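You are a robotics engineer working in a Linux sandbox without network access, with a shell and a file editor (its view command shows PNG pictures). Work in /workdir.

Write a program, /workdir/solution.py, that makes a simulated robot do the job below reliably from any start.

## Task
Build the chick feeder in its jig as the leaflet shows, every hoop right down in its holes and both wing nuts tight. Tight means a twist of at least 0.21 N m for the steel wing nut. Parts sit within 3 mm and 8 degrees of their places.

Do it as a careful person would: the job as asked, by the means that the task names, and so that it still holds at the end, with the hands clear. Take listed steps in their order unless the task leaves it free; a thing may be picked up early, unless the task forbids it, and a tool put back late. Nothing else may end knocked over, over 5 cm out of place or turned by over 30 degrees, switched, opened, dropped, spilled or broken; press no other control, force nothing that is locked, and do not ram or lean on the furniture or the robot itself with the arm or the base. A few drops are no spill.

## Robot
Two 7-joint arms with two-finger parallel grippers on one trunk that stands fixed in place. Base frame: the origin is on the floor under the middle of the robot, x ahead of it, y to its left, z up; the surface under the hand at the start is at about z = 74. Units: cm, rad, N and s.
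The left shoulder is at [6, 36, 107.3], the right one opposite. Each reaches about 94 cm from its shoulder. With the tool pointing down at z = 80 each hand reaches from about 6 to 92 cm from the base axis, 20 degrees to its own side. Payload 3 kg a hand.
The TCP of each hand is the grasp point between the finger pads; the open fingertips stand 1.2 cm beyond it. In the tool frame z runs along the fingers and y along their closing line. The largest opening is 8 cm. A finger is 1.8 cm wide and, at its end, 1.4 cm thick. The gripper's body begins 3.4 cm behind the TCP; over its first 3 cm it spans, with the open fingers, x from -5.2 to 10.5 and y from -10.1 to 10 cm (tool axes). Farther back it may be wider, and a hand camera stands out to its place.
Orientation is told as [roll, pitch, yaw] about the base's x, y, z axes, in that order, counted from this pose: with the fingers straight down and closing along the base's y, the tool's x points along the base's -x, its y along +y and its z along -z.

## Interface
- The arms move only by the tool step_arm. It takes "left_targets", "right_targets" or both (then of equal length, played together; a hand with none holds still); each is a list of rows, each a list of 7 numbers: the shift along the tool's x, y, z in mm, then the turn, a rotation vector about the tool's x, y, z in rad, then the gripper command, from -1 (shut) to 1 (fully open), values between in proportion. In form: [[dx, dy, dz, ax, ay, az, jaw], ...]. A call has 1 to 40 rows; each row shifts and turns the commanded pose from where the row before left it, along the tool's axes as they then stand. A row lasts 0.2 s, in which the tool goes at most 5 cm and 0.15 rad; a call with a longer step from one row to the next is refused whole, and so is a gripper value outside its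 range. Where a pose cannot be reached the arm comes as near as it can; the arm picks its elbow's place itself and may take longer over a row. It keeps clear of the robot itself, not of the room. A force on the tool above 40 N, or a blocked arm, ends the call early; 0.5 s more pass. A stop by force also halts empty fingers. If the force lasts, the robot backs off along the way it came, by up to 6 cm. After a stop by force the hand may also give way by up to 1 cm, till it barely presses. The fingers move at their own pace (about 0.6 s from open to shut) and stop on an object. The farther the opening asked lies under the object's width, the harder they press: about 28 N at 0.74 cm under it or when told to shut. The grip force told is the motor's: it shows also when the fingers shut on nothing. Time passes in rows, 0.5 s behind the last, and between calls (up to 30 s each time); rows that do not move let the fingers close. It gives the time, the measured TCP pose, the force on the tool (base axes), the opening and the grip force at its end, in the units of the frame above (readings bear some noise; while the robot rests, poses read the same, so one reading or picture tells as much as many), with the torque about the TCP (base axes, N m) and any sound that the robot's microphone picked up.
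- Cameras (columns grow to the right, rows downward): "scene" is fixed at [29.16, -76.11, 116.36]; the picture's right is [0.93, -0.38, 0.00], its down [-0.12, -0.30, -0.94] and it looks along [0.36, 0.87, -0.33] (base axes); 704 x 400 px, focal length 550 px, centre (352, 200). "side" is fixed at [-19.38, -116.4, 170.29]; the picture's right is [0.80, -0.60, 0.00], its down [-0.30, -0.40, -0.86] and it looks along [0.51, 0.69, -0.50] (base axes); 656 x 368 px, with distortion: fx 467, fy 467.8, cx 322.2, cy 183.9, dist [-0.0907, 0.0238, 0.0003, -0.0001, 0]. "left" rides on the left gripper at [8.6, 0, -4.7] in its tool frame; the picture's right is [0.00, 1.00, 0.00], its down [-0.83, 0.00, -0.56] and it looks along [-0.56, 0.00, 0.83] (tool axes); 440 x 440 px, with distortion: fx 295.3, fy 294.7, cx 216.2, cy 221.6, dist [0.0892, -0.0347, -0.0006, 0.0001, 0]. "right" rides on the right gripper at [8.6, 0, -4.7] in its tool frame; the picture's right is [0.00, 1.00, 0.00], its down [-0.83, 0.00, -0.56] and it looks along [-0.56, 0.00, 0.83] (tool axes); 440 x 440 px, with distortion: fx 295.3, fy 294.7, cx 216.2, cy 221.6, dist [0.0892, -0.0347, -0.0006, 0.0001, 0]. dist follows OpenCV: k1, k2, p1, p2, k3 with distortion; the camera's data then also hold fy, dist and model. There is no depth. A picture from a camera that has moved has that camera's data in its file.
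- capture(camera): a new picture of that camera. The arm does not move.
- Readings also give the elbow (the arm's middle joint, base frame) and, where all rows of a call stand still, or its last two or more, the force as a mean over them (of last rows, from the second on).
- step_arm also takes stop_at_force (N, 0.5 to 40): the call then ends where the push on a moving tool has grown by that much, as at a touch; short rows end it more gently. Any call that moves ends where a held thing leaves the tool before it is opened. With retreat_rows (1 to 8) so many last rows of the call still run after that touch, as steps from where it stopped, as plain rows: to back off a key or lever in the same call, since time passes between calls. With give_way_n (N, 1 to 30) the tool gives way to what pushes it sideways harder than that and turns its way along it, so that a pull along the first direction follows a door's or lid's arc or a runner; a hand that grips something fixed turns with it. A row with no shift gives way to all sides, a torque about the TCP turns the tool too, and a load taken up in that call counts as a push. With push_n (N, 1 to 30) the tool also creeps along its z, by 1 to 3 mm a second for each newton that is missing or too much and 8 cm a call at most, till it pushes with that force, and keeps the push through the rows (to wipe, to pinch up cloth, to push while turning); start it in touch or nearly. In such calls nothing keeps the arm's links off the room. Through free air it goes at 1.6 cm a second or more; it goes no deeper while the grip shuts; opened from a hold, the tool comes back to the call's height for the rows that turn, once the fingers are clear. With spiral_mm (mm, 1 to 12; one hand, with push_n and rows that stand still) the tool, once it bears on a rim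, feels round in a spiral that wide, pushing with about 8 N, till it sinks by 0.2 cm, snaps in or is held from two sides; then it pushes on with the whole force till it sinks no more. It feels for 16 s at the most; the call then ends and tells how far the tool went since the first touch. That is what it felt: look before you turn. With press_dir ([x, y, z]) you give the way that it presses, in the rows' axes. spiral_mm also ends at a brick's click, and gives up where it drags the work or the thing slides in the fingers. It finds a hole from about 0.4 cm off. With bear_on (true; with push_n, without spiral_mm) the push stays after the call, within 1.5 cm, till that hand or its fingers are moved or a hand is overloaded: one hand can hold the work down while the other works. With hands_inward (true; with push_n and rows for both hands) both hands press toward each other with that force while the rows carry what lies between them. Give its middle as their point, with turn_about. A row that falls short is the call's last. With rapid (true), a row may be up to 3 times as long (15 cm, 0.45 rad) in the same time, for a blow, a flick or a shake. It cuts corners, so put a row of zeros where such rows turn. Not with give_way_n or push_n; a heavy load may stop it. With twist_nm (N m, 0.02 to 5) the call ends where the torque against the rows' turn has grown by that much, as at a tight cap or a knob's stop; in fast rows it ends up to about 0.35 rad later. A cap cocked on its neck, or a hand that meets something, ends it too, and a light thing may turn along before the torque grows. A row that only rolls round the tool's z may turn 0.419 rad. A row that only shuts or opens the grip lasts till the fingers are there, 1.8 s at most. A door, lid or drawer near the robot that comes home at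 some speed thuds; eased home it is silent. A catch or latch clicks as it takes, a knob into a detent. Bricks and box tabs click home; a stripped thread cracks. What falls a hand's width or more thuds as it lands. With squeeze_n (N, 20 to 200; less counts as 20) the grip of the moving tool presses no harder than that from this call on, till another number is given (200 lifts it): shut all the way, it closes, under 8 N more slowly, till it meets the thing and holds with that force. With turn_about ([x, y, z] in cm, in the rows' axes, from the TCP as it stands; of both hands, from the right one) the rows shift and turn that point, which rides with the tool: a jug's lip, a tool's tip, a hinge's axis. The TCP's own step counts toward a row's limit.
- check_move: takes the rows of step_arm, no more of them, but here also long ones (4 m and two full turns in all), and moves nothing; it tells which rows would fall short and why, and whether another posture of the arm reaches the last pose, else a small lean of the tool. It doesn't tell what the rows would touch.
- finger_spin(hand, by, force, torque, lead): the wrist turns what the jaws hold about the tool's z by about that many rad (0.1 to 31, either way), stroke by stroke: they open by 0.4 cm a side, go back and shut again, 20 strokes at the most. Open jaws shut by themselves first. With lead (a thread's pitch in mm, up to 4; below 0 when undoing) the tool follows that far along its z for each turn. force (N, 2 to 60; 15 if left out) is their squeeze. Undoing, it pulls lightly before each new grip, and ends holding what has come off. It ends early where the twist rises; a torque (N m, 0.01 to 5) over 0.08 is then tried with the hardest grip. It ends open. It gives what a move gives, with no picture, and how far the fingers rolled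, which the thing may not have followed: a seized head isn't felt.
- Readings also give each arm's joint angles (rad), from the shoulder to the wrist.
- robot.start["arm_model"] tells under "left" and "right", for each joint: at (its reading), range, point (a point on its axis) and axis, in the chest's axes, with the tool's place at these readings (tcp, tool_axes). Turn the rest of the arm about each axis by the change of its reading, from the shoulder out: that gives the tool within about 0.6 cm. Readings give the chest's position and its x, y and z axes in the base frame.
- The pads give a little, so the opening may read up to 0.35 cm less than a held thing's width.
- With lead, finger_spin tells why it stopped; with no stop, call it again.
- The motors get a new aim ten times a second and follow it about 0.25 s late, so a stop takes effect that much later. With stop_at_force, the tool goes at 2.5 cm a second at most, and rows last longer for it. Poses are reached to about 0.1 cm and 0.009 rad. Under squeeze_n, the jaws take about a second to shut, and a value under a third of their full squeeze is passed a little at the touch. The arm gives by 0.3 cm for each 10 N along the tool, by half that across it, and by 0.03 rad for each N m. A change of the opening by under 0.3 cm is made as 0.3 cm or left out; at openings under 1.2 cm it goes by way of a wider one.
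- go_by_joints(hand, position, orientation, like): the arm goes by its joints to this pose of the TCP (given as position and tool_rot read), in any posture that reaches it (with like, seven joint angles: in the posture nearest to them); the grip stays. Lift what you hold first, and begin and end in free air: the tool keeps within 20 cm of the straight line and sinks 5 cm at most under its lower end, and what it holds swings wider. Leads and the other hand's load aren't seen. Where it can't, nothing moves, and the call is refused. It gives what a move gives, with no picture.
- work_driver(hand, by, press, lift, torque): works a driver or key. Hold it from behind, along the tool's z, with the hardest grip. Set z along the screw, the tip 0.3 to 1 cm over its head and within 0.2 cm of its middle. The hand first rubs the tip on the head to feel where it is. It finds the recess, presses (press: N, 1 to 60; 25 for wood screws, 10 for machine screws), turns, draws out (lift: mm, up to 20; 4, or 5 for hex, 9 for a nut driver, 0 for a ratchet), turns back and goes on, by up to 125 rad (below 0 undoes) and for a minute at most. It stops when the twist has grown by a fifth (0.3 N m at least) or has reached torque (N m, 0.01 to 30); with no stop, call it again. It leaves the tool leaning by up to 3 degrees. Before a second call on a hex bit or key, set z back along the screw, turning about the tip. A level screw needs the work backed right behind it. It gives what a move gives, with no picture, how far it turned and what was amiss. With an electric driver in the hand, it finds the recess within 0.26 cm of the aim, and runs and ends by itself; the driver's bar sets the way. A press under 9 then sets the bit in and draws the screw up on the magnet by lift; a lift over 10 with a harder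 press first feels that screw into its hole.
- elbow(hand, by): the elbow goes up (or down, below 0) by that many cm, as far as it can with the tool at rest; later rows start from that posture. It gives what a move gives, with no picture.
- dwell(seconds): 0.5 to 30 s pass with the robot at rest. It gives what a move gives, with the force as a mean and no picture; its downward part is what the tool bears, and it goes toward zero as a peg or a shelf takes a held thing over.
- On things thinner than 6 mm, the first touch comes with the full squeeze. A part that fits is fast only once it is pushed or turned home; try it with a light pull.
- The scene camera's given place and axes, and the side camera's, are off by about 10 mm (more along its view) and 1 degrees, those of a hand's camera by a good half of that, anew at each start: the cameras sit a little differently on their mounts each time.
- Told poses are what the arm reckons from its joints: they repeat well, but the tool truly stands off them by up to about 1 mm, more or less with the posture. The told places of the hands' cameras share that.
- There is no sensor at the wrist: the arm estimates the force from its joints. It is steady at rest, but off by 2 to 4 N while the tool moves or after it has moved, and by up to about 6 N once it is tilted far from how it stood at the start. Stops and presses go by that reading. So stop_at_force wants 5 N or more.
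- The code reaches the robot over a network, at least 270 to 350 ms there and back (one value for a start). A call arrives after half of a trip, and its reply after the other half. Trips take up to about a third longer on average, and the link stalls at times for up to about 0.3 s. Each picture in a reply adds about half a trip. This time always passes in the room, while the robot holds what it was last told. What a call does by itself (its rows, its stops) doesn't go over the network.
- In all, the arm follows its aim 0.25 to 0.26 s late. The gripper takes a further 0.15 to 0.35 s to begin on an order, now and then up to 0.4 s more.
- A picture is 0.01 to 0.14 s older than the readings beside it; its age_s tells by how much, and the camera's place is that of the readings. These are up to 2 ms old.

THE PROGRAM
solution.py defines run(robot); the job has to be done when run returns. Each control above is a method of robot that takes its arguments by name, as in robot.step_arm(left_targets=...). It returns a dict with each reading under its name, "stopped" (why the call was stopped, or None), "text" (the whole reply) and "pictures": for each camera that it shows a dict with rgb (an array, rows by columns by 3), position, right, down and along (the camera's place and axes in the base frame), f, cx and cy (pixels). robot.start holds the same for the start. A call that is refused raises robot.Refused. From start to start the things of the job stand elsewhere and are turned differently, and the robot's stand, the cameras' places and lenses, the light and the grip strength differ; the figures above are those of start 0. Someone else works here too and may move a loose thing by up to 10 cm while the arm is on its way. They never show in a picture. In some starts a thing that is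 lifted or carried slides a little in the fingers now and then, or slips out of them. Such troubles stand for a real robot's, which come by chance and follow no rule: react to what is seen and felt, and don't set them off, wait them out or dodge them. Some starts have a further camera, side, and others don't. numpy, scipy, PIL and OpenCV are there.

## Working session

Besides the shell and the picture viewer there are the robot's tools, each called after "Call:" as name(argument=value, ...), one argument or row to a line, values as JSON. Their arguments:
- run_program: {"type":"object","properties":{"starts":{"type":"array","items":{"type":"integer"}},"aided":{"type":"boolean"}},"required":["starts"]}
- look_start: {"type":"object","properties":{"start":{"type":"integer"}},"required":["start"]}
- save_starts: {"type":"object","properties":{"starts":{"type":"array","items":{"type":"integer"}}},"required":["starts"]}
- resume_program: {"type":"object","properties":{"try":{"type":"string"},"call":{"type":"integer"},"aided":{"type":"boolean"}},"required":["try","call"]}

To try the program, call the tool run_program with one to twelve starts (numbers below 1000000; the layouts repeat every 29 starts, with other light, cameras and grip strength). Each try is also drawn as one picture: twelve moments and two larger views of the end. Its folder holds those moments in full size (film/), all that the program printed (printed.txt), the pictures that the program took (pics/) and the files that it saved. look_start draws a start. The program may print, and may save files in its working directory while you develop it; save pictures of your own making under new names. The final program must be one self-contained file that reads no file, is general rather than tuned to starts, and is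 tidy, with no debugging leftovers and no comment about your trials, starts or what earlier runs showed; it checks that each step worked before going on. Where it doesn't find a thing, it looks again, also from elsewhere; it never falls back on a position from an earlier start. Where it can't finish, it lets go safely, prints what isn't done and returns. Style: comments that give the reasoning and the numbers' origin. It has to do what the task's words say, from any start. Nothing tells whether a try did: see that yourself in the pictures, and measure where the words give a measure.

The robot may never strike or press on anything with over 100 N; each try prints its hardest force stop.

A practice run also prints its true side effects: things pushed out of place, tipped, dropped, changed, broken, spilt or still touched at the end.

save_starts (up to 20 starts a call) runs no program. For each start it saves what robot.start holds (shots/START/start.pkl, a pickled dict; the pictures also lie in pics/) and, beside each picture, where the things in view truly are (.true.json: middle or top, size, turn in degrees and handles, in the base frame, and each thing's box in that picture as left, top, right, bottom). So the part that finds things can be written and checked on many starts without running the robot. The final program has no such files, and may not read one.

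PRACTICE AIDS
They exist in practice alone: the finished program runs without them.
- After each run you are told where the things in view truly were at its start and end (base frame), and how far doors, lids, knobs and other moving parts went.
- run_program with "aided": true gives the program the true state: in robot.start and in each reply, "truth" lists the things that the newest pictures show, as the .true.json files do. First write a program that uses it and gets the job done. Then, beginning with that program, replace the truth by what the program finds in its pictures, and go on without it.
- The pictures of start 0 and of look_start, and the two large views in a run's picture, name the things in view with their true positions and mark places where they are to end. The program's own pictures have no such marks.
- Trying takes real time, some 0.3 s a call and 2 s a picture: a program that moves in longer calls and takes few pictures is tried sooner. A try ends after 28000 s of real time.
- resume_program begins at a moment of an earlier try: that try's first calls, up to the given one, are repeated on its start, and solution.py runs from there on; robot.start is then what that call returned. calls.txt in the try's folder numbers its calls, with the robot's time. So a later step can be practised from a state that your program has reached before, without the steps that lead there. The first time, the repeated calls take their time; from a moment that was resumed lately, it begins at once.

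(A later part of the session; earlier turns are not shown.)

```bash
cd /workdir && cat src/40_trough.py src/50_bench.py
```

```text
# ------------------------------------------------ calibrating on the trough

# The dark side of the two shut pads and the ends of the white fingers beside them, in the tool frame.
SHUT_PADS = Outline(*(edge([0.9, y, -0.35], [0.9, y, 0.85], spacing=0.1) for y in (-0.821, 0.821)),
                    edge([0.9, -0.65, 1.022], [0.9, 0.65, 1.022], spacing=0.1),
                    *(edge([0.9, 0.92 * k, 1.04], [0.9, 1.22 * k, 1.04], spacing=0.04) for k in (-1, 1)))


def see_holes(view, trough):
    """Pairs (index, pixel) of the rim's holes that show near where a trough pose puts them."""
    found = []
    for i, place in enumerate(trough(HOLES)):
        if view.shows(view.project(place), 8):
            centre = dot_centre(view, place, HOLE_DIAMETER)
            if centre is not None:
                found.append((i, view.project(centre)))
    return found


def search_trough(view, rim_z):
    """Looks for the hole pattern anywhere in a picture; returns a rough pose and the holes seen."""
    dots = dark_dots(view, rim_z, HOLE_DIAMETER)
    if len(dots) < 13:
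        return None, []
    tree, design, best = cKDTree(dots), np.c_[HOLES[:, :2], np.ones(16)], (13, None, None, None)
    # Any two dots may be the end holes of a row.  The camera is not calibrated yet,
    # so the scale may be 10 % off, and an affine map takes up the skew.
    for a, b in np.argwhere(np.abs(norm(dots[:, None] - dots[None]) / (7 * HOLE_PITCH) - 1) < 0.1):
        along = (dots[b] - dots[a]) / (7 * HOLE_PITCH)
        places = dots[a] + (HOLES - HOLES[0])[:, :2] @ [along, np.cross(Z, along)]
        for reach in (0.7, 0.35, 0.25):
            gap, index = tree.query(places)
            near = gap < reach
            if near.sum() < 11:
                break
            affine = np.linalg.lstsq(design[near], dots[index[near]], rcond=None)[0]
            places = design @ affine
        else:
            score = np.sum(1 - gap[near])
            if score > best[0] and np.sum(near[:2]) and np.sum(near[-2:]):
                best = (score, affine, near, index)
    _, affine, near, index = best
    if affine is None:
        return None, []
    order = np.arange(16) if affine[0, 1] > 0 else np.arange(16)[::-1]
    seen = [(order[i], dot_centre(view, dots[index[i]], HOLE_DIAMETER)) for i in np.flatnonzero(near)]
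    return flat(affine[2], bearing(affine[0]) % 180), [(i, view.project(c)) for i, c in seen if c is not None]


def fit_mount(sightings, trough, pads=None):
    """Fits the trough's pose and the camera's mount to holes seen from several sides.

    pads: a picture, the pads' edge points in it and what match_edges found for them.
    """
    def errors(v):
        holes = flat(v[:3], v[3])(HOLES)
        out = [v[4:7] / 3, v[7:] / 0.06]   # a weak pull toward the told mount
        for view, seen in sightings:
            view.cam = view.told.nudged(v[4:])
            out.append((view.project(holes[[i for i, _ in seen]]) - [uv for _, uv in seen]).ravel())
        if pads:
            view, points, (index, pixels, normal, weight) = pads
            view.cam = view.told.nudged(v[4:])
            out.append(2 * weight * ((view.project(points[index]) - pixels) * normal).sum(1))
        return np.concatenate(out)

    fit = least_squares(errors, np.r_[trough.p, trough.yaw, np.zeros(6)], loss="soft_l1", f_scale=0.4, x_scale="jac")
    return flat(fit.x[:3], fit.x[3]), fit.x[4:], np.median(np.abs(errors(fit.x)[6:]))


def find_trough(hand):
    """A rough pose, from pictures taken ever farther from the middle of the bench."""
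    for x, y in ((62, -7), (62, 8), (62, -22), (50, -7), (70, -7), (55, 22), (55, -36)):
        hand.follow(hand.swing(viewpoint(np.array([x, y, BENCH + RIM]), 33, 0, 15)))
        trough, _ = search_trough(hand.look(), BENCH + RIM)
        if trough is not None:
            return trough
    raise Trouble("the trough was not found")


def calibrate(hand, trough):
    """Finds the hand camera's true mount, which may be 1.5 cm and a degree off the told one."""
    hand.jaw = 0.0
    shots = []
    # Turns tell where the camera sits, shifts how it is turned: along, distance, yaw, pitch.
    for along, distance, yaw, pitch in ((0, 24, -70, 10), (0, 21, 0, 15), (9, 22, 0, 12), (-9, 22, 0, 12),
                                        (0, 28, 25, 0), (0, 24, 80, 15), (0, 25, 140, 20)):
        hand.follow(hand.swing(viewpoint(trough([along, 0, 0]), distance, -hand.sign * yaw, pitch)))
        shots.append((hand.look(), hand.pose))
    found = [(view, *search_trough(view, trough.p[2])) for view, _ in shots]
    found = [(view, pose, seen) for view, pose, seen in found if seen]
    if len(found) < 3:
        raise Trouble("the trough's holes do not show well enough to calibrate on")
    trough, mount, _ = fit_mount([(view, seen) for view, _, seen in found], found[0][1])
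    # The shut pads tie the camera to the true fingers, whatever the joints tell.  They show alike in
    # all the pictures, so their mean has no edges of the bench that could be taken for them.
    still, pads = copy.copy(shots[1][0]), SHUT_PADS.placed(shots[1][1])
    still.rgb = np.mean([view.rgb for view, _ in shots], axis=0)
    for reach in (0, 13, 4):
        for view in [still] + [view for view, _ in shots]:
            view.cam = view.told.nudged(mount)
        sightings = [(view, see_holes(view, trough)) for view, _ in shots]
        trough, mount, error = fit_mount([(view, seen) for view, seen in sightings if seen], trough,
                                         reach and (still, pads.points, match_edges(still, pads, reach, anywhere=True)))
    if error > 0.5:
        raise Trouble("the camera's calibration does not fit")
    hand.trough, hand.mount = trough, mount
    # The colour cast differs between cameras: take the hues of the trough's floor and of the bench around the jig.
    around = patch(Pose([0, 0, -RIM]), 24, 16, 0.5)
    areas = patch(Pose([0, 0, FLOOR]), 11, 2, 0.5), around[np.abs(around[..., 1]) > 8][None]
    hand.hues = [np.median(np.vstack([view.sample(view.hue, trough(area))[view.shows(view.project(trough(area)))]
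                                      for view, _ in shots]), axis=0) for area in areas]


def locate_trough(views, trough, blockers=()):
    """The trough's pose in close pictures, or None.  It has 2 mm of play in its jig."""
    place = lambda v: flat(trough.p + v[:3], trough.yaw + v[3])
    pose, share = fit_outline(views, TROUGH.outline, place, np.array([0.2, 0.2, 0.03, 0.5]), (5, 3, 2, 1.5),
                              lambda pose: TROUGH.solids(pose) + list(blockers))
    return pose if share > 0.5 else None


# ------------------------------------------- the bench, and moving about over it

class Thing:
    def __init__(self, name, part, pose):
        self.name, self.part, self.pose = name, part, pose
        self.holder = None               # the rack or block that it stands in
        self.seat = None                 # its pose on the trough, once it is built in

    @property
    def middle(self):
        return self.pose(self.part.cloud.mean(0))

    @property
    def top(self):
        return self.pose(self.part.cloud)[:, 2].max()


class Bench:
    """What stands where, and the two hands that work among it."""

    def __init__(self, robot):
        self.robot = robot
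        self.left, self.right = self.hands = Hand(robot, "left"), Hand(robot, "right")
        self.things, self.height = [], BENCH

    def add(self, name, part, pose):
        self.things.append(Thing(name, part, pose))
        return self.things[-1]

    def other(self, hand):
        return self.left if hand is self.right else self.right

    def standing(self, without=()):
        return [t for t in self.things if t.pose is not None and t not in without
                and all(t is not hand.held for hand in self.hands)]

    def cloud(self, without=()):
        return np.vstack([np.zeros((0, 3))] + [t.pose(t.part.cloud) for t in self.standing(without)])

    def blockers(self, without=()):
        """Boxes that hide what lies behind them."""
        return [box for t in self.standing(without) for box in t.part.solids(t.pose)]

    def room(self, poses, opening, cloud, load=None):
        """The least room, beyond what it needs, around the hand and its load (part, hold) at some poses."""
        low, high, needed = hand_boxes(opening)
        corners, least = box_corners(low, high), 3.0
        for pose in poses:
            points = pose.inv()(cloud)
            near = (np.abs(points - [2, 0, -13]) < [14, 14, 18]).all(1)
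            # The fingers work close to things on purpose, so a millimetre counts for more there;
            # and the bench's height is known so well that it only has to be cleared.
            least = min(least, ((box_gaps(points[near], low, high) - needed) * np.where(needed < 0.2, 4, 1)).min(),
                        1 + (pose(corners)[..., 2].min(1) - self.height - needed).min() * 8)
            if load:
                part, hold = load
                bounds = part.cloud.min(0)[None], part.cloud.max(0)[None]
                # A load may slide down by 2 cm in the jaws, so it wants three times the room.
                least = min(least, (box_gaps((pose @ hold).inv()(cloud), *bounds)[0] - 0.3) / 3)
        return least

    def travel(self, hand, goal, polite=True, within=0.0):
        """Takes a hand to a goal, or within some cm.  If the arm gets stuck, it rises, takes its usual posture and tries again."""
        if polite:
            self.make_way(hand, goal)
            if hand.twisted and not hand.held:
                self.park(hand)
        stopped = hand.follow(self.route(hand, goal))
        if stopped and norm(hand.pose.p - goal.p) >= within:
            note(f"STUCK {hand.side} {stopped[:30]} at {hand.pose.p} for {goal.p} {hand.joints} {hand.reply['text'][-300:]}")
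            hand.move(Pose(at_height(hand.aim.p, max(hand.aim.p[2], self.height + 28)), hand.aim.R))
            hand.untwist()
            stopped = hand.follow(self.route(hand, goal))
        if stopped and norm(hand.pose.p - goal.p) >= within:
            raise Trouble(f"the {hand.side} arm is stuck: {stopped}")

    def route(self, hand, goal):
        """Poses on a free way to a goal: up, across and down, no higher than it has to."""
        cloud, load = self.cloud(), hand.held and (hand.held.part, hand.hold)
        opening = max(hand.jaw, hand.opening)
        # Where the ends themselves are cramped, the way up and down need not be roomier than they are.
        wanted = min(1.0, self.room([hand.aim, goal], opening, cloud, load) - 0.05)
        best = (-np.inf, None)
        for back, rise in itertools.product((0, 6, 14), (0, 3, 7, 12, 18)):
            level = max(hand.aim.p[2], goal.p[2]) + rise
            ends = [Pose(at_height(end.p, level) - back * X * (end.p[0] > 62), end.R) for end in (hand.aim, goal)]
            if back == rise == 0 and self.room(hand.swing(goal), opening, cloud, load) > 2:
                ends = [hand.aim, goal]
            legs = hand.line(ends[0]), hand.swing(ends[1], ends[0]), hand.line(goal, start=ends[1])
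            path = sum(legs, [])
            halves = [hand.line(b, 2.0, a) for a, b in zip([hand.aim] + path, path)]
            merit = min(self.room(sum(halves, []), opening, cloud, load) - wanted, 0,
                        min(map(hand.slack, path)) - min(1.0, hand.slack(goal), hand.slack(hand.aim)) + 0.3)
            if norm(ends[1].p - ends[0].p) > 8:      # a long way across is taken fast, and less exactly
                merit -= 0.1 * want(self.room(legs[1], opening, cloud, load), 1)
            if merit > best[0]:
                best = (merit, legs)
            if merit >= 0:
                break
        if best[0] < -0.5 - max(wanted, 0):
            raise Trouble(f"there is no free way for the {hand.side} hand")
        # The arm lags a quarter of a second: a row's rest at each corner keeps it from cutting across.
        path, start = [], hand.aim
        for leg in best[1]:
            if norm(leg[-1].p - start.p) + angle_between(leg[-1].R, start.R) > 1e-3:
                path += path[-1:] + leg
            start = leg[-1]
        return path or [goal]

    def parking(self, hand):
        return Pose([40, 42 * hand.sign, self.height + 30], down())

    def park(self, hand):
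        if norm(hand.aim.p - self.parking(hand).p) > 1:
            self.travel(hand, self.parking(hand), polite=False)
        if hand.twisted and not hand.held:
            hand.untwist()

    def make_way(self, hand, goal):
        """Sends the other hand off if it is near this one's way."""
        other = self.other(hand)
        way = np.linspace(hand.aim.p, goal.p, 12)
        beyond = (way[:, 1].max() - other.aim.p[1]) if hand is self.right else (other.aim.p[1] - way[:, 1].min())
        if not other.held and (beyond > -8 or norm((way - other.aim.p)[:, :2]).min() < 24):
            self.park(other)
```

```bash
cd /workdir && cat src/55_search.py src/90_run.py
```

```text
# ------------------------------------------------------ searching for things

CELL = 0.4                               # of the search grid
WORK_AREA = (30, 96), (-60, 52)          # what the arms reach of the bench


def sheet(half_x, half_y, z, step=1.0):
    return patch(Pose([0, 0, z]), half_x, half_y, step).reshape(-1, 3)


def fence(half_x, half_y, z, step=1.0):
    """Points along a rectangle's sides."""
    corners = np.array([[-1, -1, 1], [1, -1, 1], [1, 1, 1], [-1, 1, 1], [-1, -1, 1]]) * [half_x, half_y, z]
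    return np.vstack([edge(a, b, spacing=step).points for a, b in zip(corners, corners[1:])])


def up_the_leaflet(xs, heights):
    return np.array([[x, z * np.tan(np.radians(LEAFLET_LEAN)), z] for x in xs for z in heights])


# For each kind: its material, points that should show it, points that should not, and the yaws to try.
LOOKS = {
    "leaflet": ("paper", up_the_leaflet(np.linspace(-20.3, 20.3, 15), (0.8, 3)),
                np.vstack([up_the_leaflet(np.linspace(-20, 20, 15), [-0.8]),
                           up_the_leaflet((-22.5, -21.8, 21.8, 22.5), (0, 0.8, 3))]), np.arange(-130, -49, 2)),
    "rack": ("pine", sheet(12.6, 4.2, 1.8, 1.4), fence(13.8, 5.6, 1.8), np.arange(0, 180, 3)),
    "block": ("pine", sheet(3.3, 3.3, 2, 1.1), fence(4.9, 4.4, 2), np.arange(0, 180, 6)),
    "bar": ("red", sheet(11.6, 0.4, 1.2, 0.4)[::2], fence(13, 1.9, 1.2), np.arange(0, 180, 2)),
    "bracket": ("steel", np.vstack([sheet(2.4, 1.6, 0.2, 0.8) - 1.2 * X,
                                    [[UPRIGHT, y, z] for y in (-1.4, -0.5, 0.5, 1.4) for z in (2, 5, 8, 10.5)]]),
                np.vstack([[[2.5, y, 0.2] for y in np.linspace(-2, 2, 7)],
                           [[x, y, 0.2] for x in np.linspace(-2, 2, 6) for y in (-2.6, 2.6)],
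                           [[UPRIGHT, y, z] for y in (-2.7, 2.7) for z in (5, 8, 10.5)]]), np.arange(0, 360, 6)),
    "nut": ("steel", sheet(0.8, 0.4, 1, 0.4), fence(2.2, 1.8, 1, 0.8), np.arange(0, 180, 30)),
}


def covered(view, things, grow=3):
    """A mask of the pixels in which known things or the fingers show."""
    mask = np.zeros(view.bright.shape, np.uint8)
    for thing in things:
        solids = thing.part.boxes if thing.part.opaque else [(thing.part.cloud.min(0), thing.part.cloud.max(0))]
        for low, high in solids:
            points = thing.pose(np.vstack([cuboid(low, high, 1.5).points, box_corners(np.array([low]), np.array([high]))[0]]))
            seen = view.cam.inv()(points)
            points = points[np.abs(seen[:, :2]).max(1) < 1.3 * seen[:, 2]]   # as far out as the lens's model holds
            if len(points) > 2:
                cv2.fillConvexPoly(mask, cv2.convexHull(np.round(view.project(points)).astype(np.int32)), 1)
    mask = cv2.dilate(mask, np.ones((2 * grow + 1,) * 2))
    return (mask > 0) | ~view.shows(np.indices(mask.shape)[::-1].transpose(1, 2, 0), 1)


def candidates(views, kind, known, height, area=WORK_AREA, count=4):
    """The best few (score, flat pose) at which the pictures' colours look like a thing of some kind."""
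    material, inside, outside, yaws = LOOKS[kind]
    rim = int(np.abs(np.vstack([inside, outside])[:, :2]).max() * 1.1 / CELL) + 4
    xs, ys = (np.arange(low - rim * CELL, high + rim * CELL, CELL) for low, high in area)
    seen = [(~covered(view, known)).astype(np.float32) for view in views]
    images = [np.dstack([view.material(material) * clear, clear]) for view, clear in zip(views, seen)]
    maps = {}
    for z in set(np.r_[inside[:, 2], outside[:, 2]]):
        grid = np.stack(np.meshgrid(xs, ys, [height + z], indexing="ij"), -1)[:, :, 0]
        total = sum(view.sample(image, grid) for view, image in zip(views, images))
        # What no picture shows counts as rather not of that material.
        maps[z] = (total[..., 0] - 0.4 * np.maximum(1 - total[..., 1], 0)) / np.maximum(total[..., 1], 1)
    best = np.full((len(xs) - 2 * rim, len(ys) - 2 * rim), -np.inf, np.float32)
    best_yaw = np.zeros_like(best)
    for yaw in yaws:
        score = np.zeros_like(best)
        for points, weight in ((inside, 0.5 / len(inside)), (outside, -0.5 / len(outside))):
            cells = np.round(points @ turn(Z, yaw).T / CELL).astype(int) + rim
            for (i, j, _), z in zip(cells, points[:, 2]):
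                score += weight * maps[z][i:i + len(best), j:j + best.shape[1]]
        best_yaw[score > best] = yaw
        best = np.maximum(best, score)
    found = []
    for _ in range(count):
        i, j = np.unravel_index(best.argmax(), best.shape)
        found.append((float(best[i, j]), flat([xs[i + rim], ys[j + rim], height], best_yaw[i, j])))
        best[max(i - 5, 0):i + 6, max(j - 5, 0):j + 6] = -np.inf
    return found


def best_fit(views, outline, guesses, solids, blockers):
    """Of several rough poses (score, pose), the one that fits colours and edges best: (merit, pose)."""
    fits = []
    for score, guess in guesses:
        pose, share = fit_outline(views, outline, sliding(guess), np.array([0.5, 0.5, 4]), (7, 4, 2),
                                  lambda pose: solids(pose) + blockers)
        fits.append((min(score, 0.8) + share - 1 if score > 0.2 else -1, pose))
    return max(fits, key=lambda fit: fit[0])


def identify(bench, views, kind, area=WORK_AREA):
    """Adds to the bench the thing of some kind that shows best beside the known ones; returns it or None."""
    known, blockers = bench.standing(), bench.blockers()
    part, guesses = PARTS[kind], candidates(views, kind, known, bench.height, area, 8 if kind == "nut" else 3)
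    outline = part.outline
    if kind == "nut":
        # Too small for more than its place from afar.  Grey patches on the bench's far edge are less likely.
        score, pose = max(guesses, key=lambda guess: guess[0] - 0.3 * (norm(guess[1].p[:2]) > 88))
        return bench.add(kind, NUT_SPOT, pose) if score > 0.35 else None
    if kind == "leaflet":
        guesses = [(score, pose @ Pose([0, 0, 0], turn(X, -LEAFLET_LEAN))) for score, pose in guesses]
    elif kind == "bar":
        guesses = [(score, pose.shifted(BAR_HALF * Z)) for score, pose in guesses]
    elif kind == "block":                # nearly square, so its colours leave a quarter turn open
        guesses += [(score, pose.turned(Z, 90, pose.p)) for score, pose in guesses]
    elif kind == "bracket":              # its upright may mirror the wood, so the colours leave open at which end it is
        guesses += [(score, pose.turned(Z, 180, pose(-1.22 * X))) for score, pose in guesses]
    merit, pose = best_fit(views, outline, guesses, part.solids, blockers)
    if merit < -0.1:
        return None
    thing = bench.add(kind, part, pose)
    if kind in STOCK:
        take_stock(bench, views, thing)
    return thing


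def take_stock(bench, views, holder):
    """Adds the hoops that stand in a rack, or the partitions in a block."""
    kind, places = STOCK[holder.name]
    part = PARTS[kind]
    for place in places:
        blockers = bench.blockers()
        for lean in (0, 12, -12) if kind == "hoop" else [0]:
            pose, share = fit_outline(views, part.outline, sliding(leaning(holder.pose @ place, lean)), np.array([0.1, 0.1, 0.5]),
                                      (4, 2), lambda pose: part.solids(pose) + blockers)
            if share > (0.6 if lean else 0.45):
                bench.add(kind, part, leaning(pose, 0)).holder = holder
                break


def overview(bench, hand, spots, distance=38):
    """Pictures of the bench around some spots (x, y, pitch), from high above all that stands on it."""
    views = []
    for x, y, pitch in spots:
        pose = viewpoint(np.array([x, y, bench.height]), distance, 0, pitch)
        while hand.slack(pose) < 1.5 and abs(pose.p[0] - 50) > 2:
            pose = pose.shifted(2 * np.sign(50 - pose.p[0]) * X)
        hand.jaw = 8.0
        bench.travel(hand, pose)
        views.append(hand.look())
    return views


def close_looks(bench, hand, thing, target, count=2, nearest=15.0):
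    """Pictures of a spot on a thing, from as near as there is room and from sides well apart."""
    cloud, blockers, options = bench.cloud(), bench.blockers([thing]), []
    for distance, yaw, pitch in itertools.product(nearest + np.array([0, 4, 8, 13]), range(-120, 121, 30), (-10, 5, 20, 35)):
        pose = viewpoint(target, distance, yaw, pitch)
        eye = pose(CAMERA_AT)
        if hand.slack(pose) > 1.5 and pose.p[2] > target[2] + 3:
            options.append((distance + abs(yaw) / 30 + abs(pitch - 5) / 10, pose, (eye - target) / distance))
    around = target + [[0, 0, 0.5], [1.2, 0, 0], [-1.2, 0, 0], [0, 1.2, 0], [0, -1.2, 0]]
    around = around[[all(box_gaps(pose.inv()([point]), low[None], high[None])[0] > 0.4 for pose, low, high in blockers)
                     for point in around]]
    views, taken = [], []
    for _, pose, way in sorted(options, key=lambda option: option[0]):
        if (all(way @ other < np.cos(np.radians(32)) for other in taken) and not hidden(around, pose(CAMERA_AT), blockers).any()
                and bench.room([pose], 8, cloud) > 0.8):
            hand.jaw = 8.0
            bench.travel(hand, pose)
            views.append(hand.look())
            taken.append(way)
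            if len(views) == count:
                break
    return views


def match_shape(views, pieces, material, rests, centre, reach, known, step=0.06):
    """Slides the silhouette of some convex pieces over close pictures, for each of some poses that they may rest in.

    Returns (share, pose), the best first; the share of the silhouette that shows the material runs from -1 to 1.
    """
    middle = np.vstack(pieces).mean(0)
    size = 1.5 * norm(np.vstack(pieces) - middle).max()
    level = Pose(at_height(centre, np.mean([rest(middle)[2] for rest in rests])))
    grid, n = patch(level, reach + size, reach + size, step), int(size / step)
    maps = [view.sample(np.where(covered(view, known, 1), -0.1, view.material(material)).astype(np.float32), grid)
            for view in views]
    found = []
    for rest in rests:
        pose, total, area = rest.shifted(at_height(centre - rest(middle), 0)), 0, 0
        for view, seen in zip(views, maps):
            mask = np.zeros((2 * n + 1, 2 * n + 1), np.uint8)
            for piece in pieces:
                way = pose(piece) - view.cam.p
                cast = view.cam.p + way * ((level.p[2] - view.cam.p[2]) / way[:, 2:]) - level.p
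                cv2.fillConvexPoly(mask, cv2.convexHull(np.int32(16 * (cast[:, 1::-1] / step + n))), 1, shift=4)
            total, area = total + cv2.matchTemplate(seen, mask.astype(np.float32), cv2.TM_CCORR), area + int(mask.sum())
        i, j = np.unravel_index(total.argmax(), total.shape)
        found.append((total[i, j], total[i, j] / area, pose.shifted(grid[i + n, j + n] - level.p)))
    return [match[1:] for match in sorted(found, key=lambda match: -match[0])]


def survey(bench, wanted):
    """Looks over the whole bench for things of some kinds; a second time, nearer, for any still missing."""
    missing, views = list(wanted), []
    for distance, spots in ((38, ((48, 8, 22), (48, 33, 22), (74, 30, 26), (74, 6, 28), (76, 4, 4))),
                            (30, ((42, 2, 22), (42, 24, 22), (50, 46, 22), (66, 46, 22), (62, 26, 34),
                                  (80, 36, 22), (80, 18, 22), (78, 2, 26)))):
        for hand in bench.hands:
            views += overview(bench, hand, [(x, y * hand.sign, pitch) for x, y, pitch in spots], distance)
        # Large things first: what they hide is then left out of the search for the small ones.
        missing = [kind for kind in missing if identify(bench, views, kind) is None]
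        if not missing:
            break
    return missing


def find_again(bench, thing):
    """Forgets where a thing was and looks for it: near there, else everywhere."""
    thing = thing.holder or thing
    bench.things = [t for t in bench.things if thing not in (t, t.holder)]
    x, y = thing.pose.p[:2]
    hand = bench.left if y > 0 else bench.right
    views = overview(bench, hand, [(min(x, 78), y - 7, 26), (min(x, 78), y + 7, 10)], 34)
    if not identify(bench, views, thing.name, ((x - 14, x + 14), (y - 14, y + 14))) and survey(bench, [thing.name]):
        raise Trouble(f"the {thing.name} is not to be found")


# ------------------------------------------------------------------- the job

def prepare(bench):
    """Calibrates both cameras and finds every part."""
    trough = None
    for hand in bench.hands:
        hand.move(Pose(at_height(hand.aim.p, max(hand.aim.p[2], BENCH + 26)), hand.aim.R))
    for hand in (bench.right, bench.left):
        other = bench.other(hand)
        other.follow(other.swing(bench.parking(other)))
        calibrate(hand, trough or find_trough(hand))
        trough = hand.trough
    bench.height = (bench.left.trough.p[2] + bench.right.trough.p[2]) / 2 - RIM
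    bench.trough = bench.add("trough", TROUGH, trough)
    bench.trough.seat = Pose([0, 0, 0])
    survey(bench, ["leaflet", "rack", "block", "bar", "bracket", "bracket", "nut", "nut"])


PARTITION_SEATS = [either_way(flat([x, 0, FLOOR + PARTITION_HEIGHT], 90)) for x in (GUIDE, -GUIDE)]
HOOP_SEATS = [either_way(flat([x, 0, HOOP_DROP - HANDLING["hoop"].entry], 90)) for x in HOLES[::-2, 0]]
BRACKET_SEATS = [[flat([STUD, 0, END_PLATE], 0)], [flat([-STUD, 0, END_PLATE], 180)]]
NUT_SEATS = [either_way(flat([x, 0, STUD_TOP - HANDLING["nut"].entry], 90)) for x in (STUD, -STUD)]
BAR_SEATS = [either_way(flat([0, 0, END_PLATE + SLOT_BOTTOM + PIN_RADIUS], 0))]


def hoop_leans(bench):
    """Pairs of a hoop and how far its top stands from its place, along the trough."""
    leans = []
    for hand in bench.hands:
        views = close_looks(bench, hand, bench.trough, hand.trough([5.6 * hand.sign, 0, 2]), 2, 19)
        for view in views:
            follow_trough(bench, hand, view, bench.blockers([bench.trough]))
        for hoop in bench.things:
            if hoop.name == "hoop" and hoop.seat is not None and hoop.seat.p[0] * hand.sign > 0:
                pose, _ = as_built(bench, hand, hoop, views)
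                leans.append((hoop, hand.trough.inv()(pose.p)[0] - hoop.seat.p[0]))
    return leans


def tip_hoop(bench, hoop, lean):
    """Lays the fingertips on a leaning hoop and draws it just past upright, where the holes' other wall holds it.

    Shutting the jaws on it would jog the trough and fell the others.
    """
    # Its top stands 6.5 mm off when it has fallen over, and at most 1 mm on the far side once it is upright.
    start = 0.65 * np.sign(lean)
    touch = hoop.seat.p + [start - 0.3 * np.sign(hoop.seat.p[0]), 0, 0.15 + FINGERTIP]
    cloud = bench.cloud([hoop])
    hand, tool = min(((hand, hand.trough @ Pose(touch, down(yaw))) for hand in bench.hands for yaw in (0, 180)),
                     key=lambda way: effort(bench, *way, 0, cloud[cloud[:, 2] > hoop.top + 0.5]) + norm(way[0].aim.p - way[1].p) / 20)
    hand.jaw = 0.0
    drag(bench, hand, tool, hand.trough.R[:, 0] * (-0.22 * np.sign(lean) - start), 0.16)


def set_hoops_right(bench):
    """The work on the nuts jogs the trough, and the hoops fall over as far as their holes let them: 7.7 degrees."""
    for _ in range(6):
        crooked = [(hoop, lean) for hoop, lean in hoop_leans(bench) if abs(lean) > 0.43]
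        if not crooked:
            return
        for hoop, lean in crooked:
            tip_hoop(bench, hoop, lean)
    print("some hoops still lean in their holes")


def stand_clear(bench):
    """Puts down whatever a hand still holds, and takes both hands away from the work."""
    for hand in bench.hands:
        try:
            if hand.held:
                put_aside(bench, hand)
            bench.park(hand)
        except (Trouble, Mishap, bench.robot.Refused) as trouble:
            print(f"the {hand.side} hand stays where it is: {trouble}")


def run(robot):
    bench = Bench(robot)
    steps = [("finding the parts", prepare, ()), ("standing the wing nuts up", stand_nuts_up, ())]
    for kind, places in (("partition", PARTITION_SEATS), ("hoop", HOOP_SEATS), ("bracket", BRACKET_SEATS)):
        steps += [(f"{kind} {i + 1}", build_in, (kind, seats)) for i, seats in enumerate(places)]
    steps += [(f"{hand.side} wing nut", screw_on, (hand, seats)) for hand, seats in zip(bench.hands, NUT_SEATS)]
    steps += [("setting the hoops upright", set_hoops_right, ()), ("spinner bar", build_in, ("bar", BAR_SEATS[0]))]
    try:
        while steps:
            _, step, arguments = steps[0]
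            persist(bench, lambda: step(bench, *arguments))
            del steps[0]
        print("the chick feeder is built")
    except (Trouble, robot.Refused) as trouble:
        print(f"{trouble}.  Not done: {', '.join(name for name, _, _ in steps)}")
    stand_clear(bench)
```

```bash
cd /workdir && sed -n 1,270p src/60_handle.py
```

```text
# ------------------------------------------------- picking up and putting in

PAD = np.array([0, 0, 0.3])              # the middle of the pads, in the tool frame


def grip_at(point, yaw, pitch, cost=0.0, rest=Pose([0, 0, 0])):
    """A pair (cost, hold): a part's pose in the tool frame with the pads on one of its points.

    The point and the hand's angles are given in a level frame, in which the part has the pose `rest`.
    """
    R = down(yaw, pitch)
    return cost + abs(pitch) / 8, Pose(point - R @ PAD, R).inv() @ rest


def grips(points, yaws, pitches):
    return [grip_at(np.array(point), yaw, pitch) for point, yaw, pitch in itertools.product(points, yaws, pitches)]


def pad_height(pitch):
    """How low the pads' middle may go over a level: their corners, 0.9 cm out and on, keep 1.5 mm off it."""
    return 0.15 + 0.9 * (np.cos(np.radians(pitch)) + abs(np.sin(np.radians(pitch))))


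# Where to feel for a hole, around the place that the pictures give, in steps of the holes' play.
ALL_AROUND = [np.zeros(3)] * 2 + [0.09 * heading(60 * i) for i in range(6)] + [0.18 * heading(45 * i) for i in range(8)]
IN_LINE = [step * X + aside * Y for aside in (0, 0.08, -0.08) for step in (0, 0.11, -0.11, 0.22, -0.22, 0.33, -0.33)]


@dataclass
class Handling:
    grips: list
    opening: float                       # of the jaws as they come and go
    width: tuple                         # the least and most that the jaws read when shut on it
    entry: float = 0.0                   # height over its seat at which it first meets the trough
    watched: bool = False                # seen edge-on by its own hand, so the other one has to look too
    lead: tuple = (0, 0, 2.0)            # from where it comes to the entry, in its own axes
    grounded: bool = False               # so low that the fingertips have to touch the bench
    level_view: bool = False             # seen from the side alone while held, so only its height can be measured


NUT_PITCH = -25                          # at the studs: the box on the hand's back then clears the bracket
HANDLING = {
    "partition": Handling(grips([[0, 0, -2.0]], (0, 180), (0, 8, -8, 16, -16)), 1.8, (0.04, 0.4), -FLOOR, True),
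    # A hoop is taken at a bend: on its straight top it would swing between the pads.
    "hoop": Handling(grips([[x, 0, -0.55] for x in (-1.4, 1.4)], (0, 180), (0, 8, -8, 16, -16, 24, -24)),
                     1.4, (0.04, 0.55), 1.38, True),
    # The upright passes the trough's end wall by only 1 mm, so it comes down further out.
    "bracket": Handling(grips([[UPRIGHT, 0, SLOT_BOTTOM - 1.4]], (90, -90), [0])
                        + [grip_at(np.array([UPRIGHT, 0, SLOT_BOTTOM - 1]), yaw, pitch, 1.5) for yaw in (90, -90) for pitch in (10, -10, 20, -20)],
                        4.0, (0.04, 0.45), STUD_TOP - END_PLATE, lead=(0.6, 0, 3.0)),
    # By its wing tips, which leaves its whole face in the camera's view.
    "nut": Handling(grips([[0, 0, 1.55]], (90, -90), [NUT_PITCH]), 4.2, (2.6, 3.3), 0.95, level_view=True),
    # Off its middle, toward the camera's side, the bar's near end stays in the picture.
    "bar": Handling([grip_at(np.array([k * x, 0, pad_height(pitch) + 0.05 - BAR_HALF]), yaw, pitch, x / 3)
                     for yaw, k in ((0, -1), (180, 1)) for x in (4.5, 6, 7.5, 9) for pitch in (0, 8, -8)],
                    3.0, (1.3, 1.95), BRACKET_HEIGHT - SLOT_BOTTOM + 0.65),
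}


def effort(bench, hand, tool, opening, cloud):
    """How hard it is for a hand to come down to a pose; infinite if it cannot."""
    slack = min(hand.slack(tool), hand.slack(tool.shifted(7 * Z)))
    if slack < 0.7 or norm((tool(-14 * Z) - bench.parking(bench.other(hand)).p)[:2]) < 30:
        return np.inf
    room = bench.room([tool.shifted(rise * Z) for rise in (0, 2, 5)], opening, cloud)
    if room < -0.35:
        return np.inf
    # With its camera toward the robot a hand turns least; and its wrist should not lean out over other people's things.
    return (want(slack, 4, 0.5) + want(room, 1, 3) + abs(wrap(hand.split(tool)[0])) / 150
            + want(max(46, abs(tool.p[1])), abs(tool(-25 * Z)[1]), 0.1))


def ease(bench, pose, handling, hands, cloud):
    """The least effort with which one of some hands could take a thing at some pose."""
    return min(effort(bench, hand, pose @ hold.inv(), handling.opening, cloud) for hand in hands for _, hold in handling.grips)


def plan(bench, things, handling, targets, hands=None, touching=False):
    """The easiest (cost, hand, thing, hold, target) that takes one of some things to one of some (cost, pose), or None."""
    cloud, starts, best = bench.cloud(things if touching else ()), [], None
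    for hand, thing, (cost, hold) in itertools.product(hands or bench.hands, things, handling.grips):
        tool = thing.pose @ hold.inv()
        cost += effort(bench, hand, tool, handling.opening, cloud) + norm(tool.p - SHOULDER[hand.side]) / 100
        if cost < np.inf:
            starts.append((cost, hand, thing, hold))
    for cost, hand, thing, hold in sorted(starts, key=lambda start: start[0]):
        cloud = bench.cloud([thing])
        for extra, target in targets:
            if best is None or cost + extra < best[0]:
                total = cost + extra + effort(bench, hand, target @ hold.inv(), handling.opening, cloud)
                if total < (best[0] if best else np.inf):
                    best = total, hand, thing, hold, target
    return best


def plan_seating(bench, things, seats, hands=None):
    """The easiest (hand, thing, hold, seat) that takes one of some things to one of some seats on the trough, or None."""
    choice = plan(bench, things, HANDLING[things[0].name], [(0, bench.trough.pose @ seat) for seat in seats], hands)
    note(f"plan {things[0].name} {choice and (choice[1].side, round(choice[0], 1), np.round(choice[2].pose.p, 1))}")
    return choice and (*choice[1:4], bench.trough.pose.inv() @ choice[4])


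def refit(bench, thing, views):
    """A standing thing's pose in close pictures, near the one it is thought to have; or None."""
    blockers, guess = bench.blockers([thing]), thing.pose
    boxes = lambda pose: thing.part.solids(pose) + blockers
    if thing.name == "hoop":
        guess = max((leaning(guess, lean) for lean in np.arange(-14, 15, 2)),
                    key=lambda pose: support(views, HOOP.outline.placed(pose), blockers, 3)[0])
    # Hoops and partitions lean in their slots; a nut turns about its axis even when it lies.
    lean, spin = {"hoop": (2, 0.01), "partition": (2, 0.01), "nut": (0.01, 6)}.get(thing.name, (0.01, 0.01))
    place = lambda v: sliding(guess)(v).nudged(np.radians([0, 0, 0, v[3], 0, v[4]])).shifted(v[5] * Z)
    pose, _ = fit_outline(views, thing.part.outline, place, np.array([0.3, 0.3, 2, lean, spin, 0.03]), (9, 5, 3, 2), boxes)
    # The newest picture that shows enough of it tells whether it is still there.
    seen = [support([view], thing.part.outline.placed(pose), boxes(pose)) for view in views[::-1]]
    share, count = next((found for found in seen if found[1] >= 15), seen[0])
    note(f"refit {thing.name} {share:.2f} {count} moved {np.round(pose.p - thing.pose.p, 2)} {angle_between(pose.R, thing.pose.R):.1f}")
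    return pose if share > 0.5 and count >= 8 else None


def resight(bench, thing, views):
    pose = refit(bench, thing, views)
    if pose is None:
        raise Mishap(thing, "is not where it was")
    thing.pose = pose


def level_with(pose, like):
    """A pose's place and heading, but tilted like another."""
    return Pose(pose.p, turn(Z, wrap(pose.yaw - like.yaw)) @ like.R)


def between_hoops(bench, hoop, hold, views, opening):
    """Where the jaws can come down around a hoop in the rack, in which it and its neighbours may lean by 13 degrees."""
    near = [t for t in bench.things if t.holder is hoop.holder and t is not hoop and norm(t.pose.p - hoop.pose.p) < 5]
    cloud = np.vstack([pose(HOOP.cloud) for pose in [hoop.pose] + [refit(bench, t, views) or t.pose for t in near]])
    tool = leaning(hoop.pose, 0) @ hold.inv()
    return max((tool.shifted(aside * tool.R[:, 1]) for aside in np.arange(-1.6, 1.65, 0.1)),
               key=lambda pose: min(bench.room([pose], opening, cloud), 1.2) - 0.5 * norm(pose(hold.p) - hoop.pose.p)
               - 9 * (norm(pose(hold.p) - hoop.pose.p) > opening / 2))


def take(bench, hand, thing, hold, handling):
    """Looks at a thing once more and shuts the jaws on it."""
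    hand.jaw, views = handling.opening, []
    tool = thing.pose @ hold.inv()
    above = tool.shifted((thing.top + 3.5 - tool.p[2]) * Z)
    # A picture from the side gives what one along the jaws' plane cannot.
    cloud = bench.cloud()
    sides = [above.shifted(3 * Z + k * 6 * above.R[:, 1]) for k in (-1, 1)] + [above.shifted(5 * Z)]
    aside = max(sides, key=lambda pose: min(hand.slack(pose), bench.room([pose], hand.jaw, cloud), 1.5))
    for pose in (aside, above):
        bench.travel(hand, pose)
        views.append(hand.look())
    resight(bench, thing, views)
    upright = leaning(thing.pose, 0) if thing.name == "hoop" else level_with(thing.pose, tool @ hold)
    tool = upright @ hold.inv()
    around = between_hoops(bench, thing, hold, views, hand.jaw) if thing.name == "hoop" and thing.holder else tool
    if (hand.move(around.shifted((above.p[2] - around.p[2]) * Z)) or hand.move(around.shifted(0.7 * Z), 0.5, stop_at_force=10)
            or hand.settle(tool.shifted(0.2 * handling.grounded * Z))):
        hand.move(above)
        raise Mishap(thing, "could not be reached without touching something")
    try:
        if norm(around.p - tool.p) < 0.4:
            resight(bench, thing, views + [hand.look()])
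        else:
            thing.pose = upright
        if handling.grounded:
            hand.press(tool.shifted(-0.35 * Z), 5, 0.05)
            note(f"ground {hand.pose.p[2] - tool.p[2]:.2f} {hand.force}")
        hand.grip(0)
        note(f"grip {hand.opening}")
        if not handling.width[0] < hand.opening < handling.width[1]:
            raise Mishap(thing, "was not between the jaws")
    except Mishap:
        hand.grip(handling.opening)
        hand.move(above)
        raise
    # The pads centre and square it; along them it stays where it stood.
    off = hand.pose.inv()(thing.pose(hold.inv()(PAD))) - PAD
    hand.held, hand.hold = thing, hold.shifted(off * [1, 0, 1])


def pick(bench, hand, thing, hold, handling):
    take(bench, hand, thing, hold, handling)
    hand.move(hand.aim.shifted(2 * Z), 0.4)


def let_go(bench, hand, opening):
    """Opens the jaws, at first only a little so that they do not fling the thing over, and leaves upward."""
    thing, hand.held = hand.held, None
    thing.pose = hand.pose @ hand.hold
    hand.grip(hand.opening + 0.5)
    hand.grip(opening)
    hand.move(hand.aim.shifted((thing.top + 3 - hand.aim.p[2]) * Z), 0.6)


def set_down(bench, hand, target, opening):
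    """Puts the held thing on the bench."""
    tool = target.shifted((hand.trough.p[2] - RIM - bench.height + 0.15) * Z) @ hand.hold.inv()
    bench.travel(hand, tool.shifted(2.5 * Z))
    hand.move(tool.shifted(1.0 * Z))
    hand.press(tool, 6)                  # it lands early if it has slid down between the pads
    let_go(bench, hand, opening)


def drag(bench, hand, tool, way, step):
    """Lays the fingertips on something, at a tool pose, and draws it along a way.  Returns False if nothing was there."""
    bench.travel(hand, tool.shifted(1.5 * Z))
    hand.move(tool.shifted(0.3 * Z), 0.4)
    touched = hand.press(tool.shifted(-0.35 * Z), 5, 0.05)
    note(f"drag {hand.side} {np.round(tool.p, 1)} {np.round(way, 2)} touch {bool(touched)} {hand.pose.p - tool.p} {hand.force}")
    if touched:
        hand.follow([hand.aim] * 3 + hand.line(hand.aim.shifted(way), step), push_n=6)
    note(f"    drawn {hand.pose.p - tool.p} {hand.force}")
    hand.move(hand.aim.shifted(1.5 * Z), 0.3)
    return touched


def draw_out(bench, bar):
    """Slides a bar that lies too near the leaflet or the feeder for the hand's wide body to where it can be taken."""
    cloud, targets = bench.cloud([bar]), []
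    low = cKDTree(cloud[cloud[:, 2] < bar.top + 1])
    for way in itertools.product((0, -5, 5, -10, 10), np.arange(-10, 10.5, 1)):
        way = bar.pose.R[:, :2] @ way
        gaps = [low.query(bar.pose(BAR.cloud) + share * way)[0].min() for share in np.linspace(0, 1, 8)]
        if min(gaps) >= min(gaps[0], 1.0):
            targets.append((ease(bench, bar.pose.shifted(way), HANDLING["bar"], bench.hands, cloud) + norm(way) / 4, bar.pose.shifted(way)))
    # Open jaws in line with it, a fingertip on either side of its middle, keep it from turning.
    handling = Handling([grip_at(np.array([x, 0, BAR_HALF + pad_height(pitch) - 0.15]), yaw, pitch, abs(x) / 2)
                         for x in (0, -3, 3) for yaw in (90, -90) for pitch in (0, 10, -10)], 8.0, ())
    choice = plan(bench, [bar], handling, [target for target in targets if target[0] < np.inf], touching=True)
    if choice is None:
        raise Trouble("no hand can get at the bar")
    _, hand, _, hold, target = choice
    hand.jaw = handling.opening
    resight(bench, bar, close_looks(bench, hand, bar, bar.pose.p, 1, 19))
    if not drag(bench, hand, bar.pose @ hold.inv(), target.p - bar.pose.p, 0.5):
        raise Mishap(bar, "was not under the fingers")
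    bar.pose = target


def put_aside(bench, hand):
    """Lays the held thing on a free spot of the bench, as it hangs in the jaws."""
    thing, cloud = hand.held, bench.cloud()
    now = hand.pose @ hand.hold
    rest = Pose(-at_height(now(thing.part.cloud).mean(0) - now.p, (now(thing.part.cloud) - now.p)[:, 2].min()), now.R)
    spots = [flat([x, y, bench.height], yaw) @ rest for x in (40, 46, 52) for y in range(-42, 43, 7) for yaw in range(0, 360, 45)]
    target = min(spots, key=lambda spot: effort(bench, hand, spot @ hand.hold.inv(), hand.opening + 2, cloud)
                 + want(cKDTree(cloud).query(spot(thing.part.cloud))[0].min(), 8) + norm(spot.p - now.p) / 15)
    set_down(bench, hand, target, hand.opening + 2)


def watch_from(bench, hand, target):
    """Brings the other hand to where it sees what this one holds from the side."""
    other, cloud = bench.other(hand), bench.cloud()
    poses = [viewpoint(target, distance, -other.sign * yaw, pitch) for distance in (24, 28)
             for yaw, pitch in ((52, -26), (40, -24), (62, -20), (45, -14))]
    blockers = bench.blockers([bench.trough])
    usable = [pose for pose in poses if other.slack(pose) > 2 and bench.room([pose], 8, cloud) > 1]
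    if not usable:
        return None
    pose = min(usable, key=lambda pose: hidden(target + sheet(3, 2, 3), pose(CAMERA_AT), blockers).mean().round(1))
    if norm(pose.p - other.aim.p) > 4:
        other.jaw = 8.0
        bench.travel(other, pose, polite=False, within=12)   # the robot stops it short of the working arm
    return other
```

```bash
cd /workdir && sed -n 270,490p src/60_handle.py
```

```text
def follow_trough(bench, hand, view, blockers):
    """Corrects this arm's idea of the trough, and of all that is built into it."""
    trough = locate_trough([view], hand.trough, blockers)
    if trough is not None:
        note(f"trough {hand.side} {np.round(trough.p - hand.trough.p, 2)} {trough.yaw - hand.trough.yaw:.2f}")
        hand.trough = trough
    for thing in bench.things:
        if thing.seat is not None:
            thing.pose = hand.trough @ thing.seat


def look_at_work(bench, hand, watcher):
    """Pictures from a hand over the trough and from the one that watches it, if any, in the first one's reckoning."""
    views = [hand.look()]
    around = bench.blockers([bench.trough]) + hand.solids()
    if hand.held:
        around += hand.held.part.solids(hand.pose @ hand.hold)
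    if watcher:
        views.append(watcher.look())
        follow_trough(bench, watcher, views[1], around)
    follow_trough(bench, hand, views[0], around)
    if watcher:
        # Both see the same trough, which takes out the difference between the two arms' reckoning.
        views[1].cam = hand.trough @ watcher.trough.inv() @ views[1].cam
    return views


def measure_hold(bench, hand, views, level_view):
    """Finds from pictures how the held thing now sits in the jaws: it may have slid down, or swung about the pads."""
    part, blockers = hand.held.part, bench.blockers() + hand.solids()
    boxes = lambda pose: part.solids(pose) + blockers
    before = hand.pose @ hand.hold
    usual = np.array([support([view], part.outline.placed(before), boxes(before))[1] for view in views])
    spread = np.array([1e-3, 0.02, 0.2, 0.5, 1e-2, 1e-2] if level_view else [0.2, 0.02, 0.2, 0.5, 3, 0.3])

    def slid(hold, x, y, drop, roll, pitch, yaw):
        R = Rotation.from_rotvec([roll, pitch, yaw], degrees=True).as_matrix()
        return hand.pose @ Pose(PAD + [x, y, 0] - R @ PAD, R) @ hold.shifted(-drop * hand.pose.R[2])

    def shown(pose, reach=1):
        # A pose gains nothing by hiding most of the thing from view.
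        seen = np.array([support([view], part.outline.placed(pose), boxes(pose), reach) for view in views])
        return np.mean(seen[:, 0] * np.minimum(seen[:, 1] / (0.85 * usual + 1), 1))

    def fit(guess, reaches):
        hold = hand.pose.inv() @ guess
        pose, _ = fit_outline(views, part.outline, lambda v: slid(hold, *v), spread, reaches, boxes)
        # Of two that fit alike, the one that has moved less is the likelier.
        return shown(pose) - 0.05 * np.tanh(norm(pose(part.cloud) - before(part.cloud)).mean()), pose

    fits = [fit(before, (6, 4, 2, 1.5))]
    for widest in [0] if level_view else (9, 36):
        guesses = [slid(hand.hold, 0, 0, drop, 0, swing, 0)
                   for drop in np.arange(-0.6, 2.5, 0.3) for swing in range(-widest, widest + 1, 3)]
        fits += [fit(guess, (4, 3, 2, 1.5)) for guess in sorted(guesses, key=lambda pose: -shown(pose, 3))[:3 + widest // 15]]
        share, pose = max(fits, key=lambda found: found[0])
        if share > 0.8:
            break
    change = before.inv() @ pose
    note(f"hold {hand.held.name} {share:.2f} {np.round(change.p, 2)} {np.round(Rotation.from_matrix(change.R).as_rotvec(degrees=True), 1)}")
    if share > 0.4:
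        hand.hold = hand.pose.inv() @ pose


def feel_in(bench, hand, seat, handling, watcher):
    """Brings the held thing over its seat and lowers it; where it meets the rim, it tries again a little aside."""
    tool = lambda rise, aside=np.zeros(3): hand.trough @ seat.shifted(rise * Z + aside) @ hand.hold.inv()
    measure = lambda: measure_hold(bench, hand, look_at_work(bench, hand, watcher), handling.level_view)
    hover, lead = handling.entry + 0.4, seat.R @ handling.lead
    measure()
    # If it has shifted in the jaws, the hand makes up for that while it is still high.
    if bench.room([tool(0), tool(hover)], hand.opening + 0.5, bench.cloud()) < -0.6 or hand.slack(tool(0)) < 0:
        return False
    hand.follow(hand.line(tool(hover, lead), 1.0) + hand.line(tool(hover + 0.5, lead * [1, 1, 0]), 1.0, tool(hover, lead)))
    for aside in IN_LINE if handling.level_view else ALL_AROUND:
        for _ in range(3):
            before = tool(hover)
            measure()
            hand.settle(tool(hover, aside))
            if norm(tool(hover).p - before.p) < 0.4:
                break
        stopped = hand.press(tool(handling.entry - 0.45, aside), 6)
        left = hand.pose.p[2] - tool(0).p[2]
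        note(f"probe {aside} {bool(stopped)} {handling.entry - left:.2f} F {hand.force}")
        if left < handling.entry - 0.2:
            stopped = hand.press(tool(-0.25), 8, 0.15)
            left = hand.pose.p[2] - tool(0).p[2]
            note(f"home {bool(stopped)} {left:.2f} F {hand.force}")
            if left < 0.4:
                return True
        hand.move(hand.aim.shifted((tool(hover + 0.3).p[2] - hand.aim.p[2]) * Z), 0.4)
    return False


def leave_in(bench, hand, seat, handling):
    """Lets go of the held thing in its seat."""
    thing = hand.held
    if thing.name == "hoop":
        # In the middle of its holes a hoop falls over by 7.5 degrees; tipped against their wall, 1 mm off, it stands.
        hand.move(hand.aim.shifted(0.4 * Z), 0.3)
        hand.move(hand.trough @ seat.turned(Y, 1.5, seat(-HOOP_DROP * Z)).shifted(0.08 * X) @ hand.hold.inv(), 0.25)
    let_go(bench, hand, min(handling.opening, 1.1) if thing.name == "hoop" else handling.opening)
    thing.holder, thing.seat, thing.pose = None, seat, hand.trough @ seat


def insert(bench, hand, seat, handling):
    """Puts the held thing into its seat on the trough, lets go and leaves upward."""
    thing = hand.held
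    bench.travel(hand, hand.trough @ seat.shifted((handling.entry + 0.4) * Z + seat.R @ handling.lead) @ hand.hold.inv())
    watcher = watch_from(bench, hand, hand.trough(seat.p) - 1.5 * Z) if handling.watched else None
    if not feel_in(bench, hand, seat, handling, watcher):
        raise Trouble(f"the {thing.name} would not go into its place")
    leave_in(bench, hand, seat, handling)


def as_built(bench, hand, thing, views):
    """How a built-in thing sits, and the share of its outline that the pictures bear out."""
    seat, part, blockers = hand.trough @ thing.seat, thing.part, bench.blockers([thing]) + hand.solids()
    boxes = lambda pose: part.solids(pose) + blockers
    # A hoop may lean in its holes, a bracket turn about its stud, and the bar spin as it likes.
    guesses = {"hoop": [leaning(seat.shifted(0.7 * Z), angle).shifted(-0.7 * Z) for angle in range(-8, 9, 2)],
               "bracket": [seat @ flat([0, 0, 0], angle) for angle in range(-8, 9, 2)],
               "bar": [seat @ Pose([0, 0, 0], turn(X, angle)) for angle in range(-45, 45, 5)]}.get(thing.name, [seat])
    guess = max(guesses, key=lambda pose: support(views, part.outline.placed(pose), boxes(pose), 2)[0])
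    pose, share = fit_outline(views, part.outline, lambda v: guess.nudged(np.r_[v[:3], np.radians(v[3:])]),
                              np.array([0.1, 0.1, 0.15, 1.5, 1.5, 1.5]), (6, 4, 2, 1.5), boxes)
    note(f"inspect {thing.name} {share:.2f} {np.round(seat.inv()(pose.p), 2)} {np.round(Rotation.from_matrix(seat.R.T @ pose.R).as_rotvec(degrees=True), 1)} {[(t['centre'], t['yaw'], t['tilt']) for t in truths(hand, thing.name) if norm(t['centre'] - pose(part.cloud.min(0) / 2 + part.cloud.max(0) / 2)) < 1.4]}")
    return pose, share


def straighten(bench, thing, pose):
    """Takes hold of a built-in thing as it stands and sets it square in its seat."""
    handling, seat = HANDLING[thing.name], thing.seat
    thing.pose, thing.seat = pose, None
    note(f"straighten {thing.name}")
    choice = plan_seating(bench, [thing], [seat])
    try:
        if choice:
            hand, _, hold, _ = choice
            take(bench, hand, thing, hold, handling)
            look_at_work(bench, hand, None)
            hand.follow(hand.line(hand.trough @ seat.shifted(0.03 * Z) @ hand.hold.inv(), 0.15, twist=2.0), stop_at_force=15)
            leave_in(bench, hand, seat, handling)
    except Mishap as mishap:
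        print(mishap)                    # the next look tells what has become of it
    thing.pose, thing.seat = bench.trough.pose @ seat, seat


def make_sure(bench, hand, thing, look):
    """Checks a built-in thing in the pictures that look() takes, and sets it right as long as it needs that."""
    # A hoop's lean is seen to at the end, so it is judged at its tips.
    point, shift, angle = {"hoop": (-HOOP_DROP * Z, 0.3, 10), "bracket": (0 * Z, 0.3, 3),
                           "partition": (-2.4 * Z, 0.3, 6), "bar": (0 * Z, 0.4, 180)}[thing.name]
    for _ in range(3):
        pose, share = as_built(bench, hand, thing, look())
        if share < 0.65:                 # perhaps only a poor point of view
            pose, share = as_built(bench, hand, thing, close_looks(bench, hand, thing, thing.middle, 3, 19))
        seat = hand.trough @ thing.seat
        if share < 0.55:
            thing.seat = None
            raise Mishap(thing, "is not in its place")
        if norm(pose(point) - seat(point)) < shift and angle_between(pose.R, seat.R) < angle:
            break
        straighten(bench, thing, pose)


def either_way(pose):
    return [pose, pose.turned(Z, 180, pose.p)]


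def loose(bench, kind, suits=lambda thing: True):
    """The things of a kind that are not built in yet, from left to right.  If none is known, one is looked for."""
    for _ in range(2):
        things = [t for t in bench.things if t.name == kind and t.seat is None and suits(t)]
        if things:
            return sorted(things, key=lambda t: -t.pose.p[1])
        survey(bench, [kind])
    raise Trouble(f"there is no {kind} left to be seen")


def persist(bench, step, tries=8):
    """Does a step; after a mishap it finds the thing anew and starts the step over."""
    for _ in range(tries):
        mark(bench, "step")
        try:
            return step()
        except Mishap as mishap:
            print(f"{mishap}: looking again")
            note(f"MISHAP {mishap}")
            find_again(bench, mishap.thing)
    raise Trouble(f"a step went wrong {tries} times")


def build_in(bench, kind, seats):
    """Puts a thing of some kind into one of some equally good seats."""
    # Hoops go from left to right on the bench as on the trough, so each arm works on its own side.
    things, handling = loose(bench, kind)[:1 if kind == "hoop" else None], HANDLING[kind]
    choice = plan_seating(bench, things, seats)
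    if choice is None and kind == "bar":
        draw_out(bench, things[0])
        choice = plan_seating(bench, things, seats)
    if choice is None:
        raise Mishap(things[0], "is out of the hands' reach")
    hand, thing, hold, seat = choice
    pick(bench, hand, thing, hold, handling)
    insert(bench, hand, seat, handling)
    above = hand.aim

    def look():
        if norm(hand.aim.p - above.p) > 1:
            bench.travel(hand, above)
        return look_at_work(bench, hand, watch_from(bench, hand, thing.pose.p - 1.5 * Z) if handling.watched else None)

    make_sure(bench, hand, thing, look)
```

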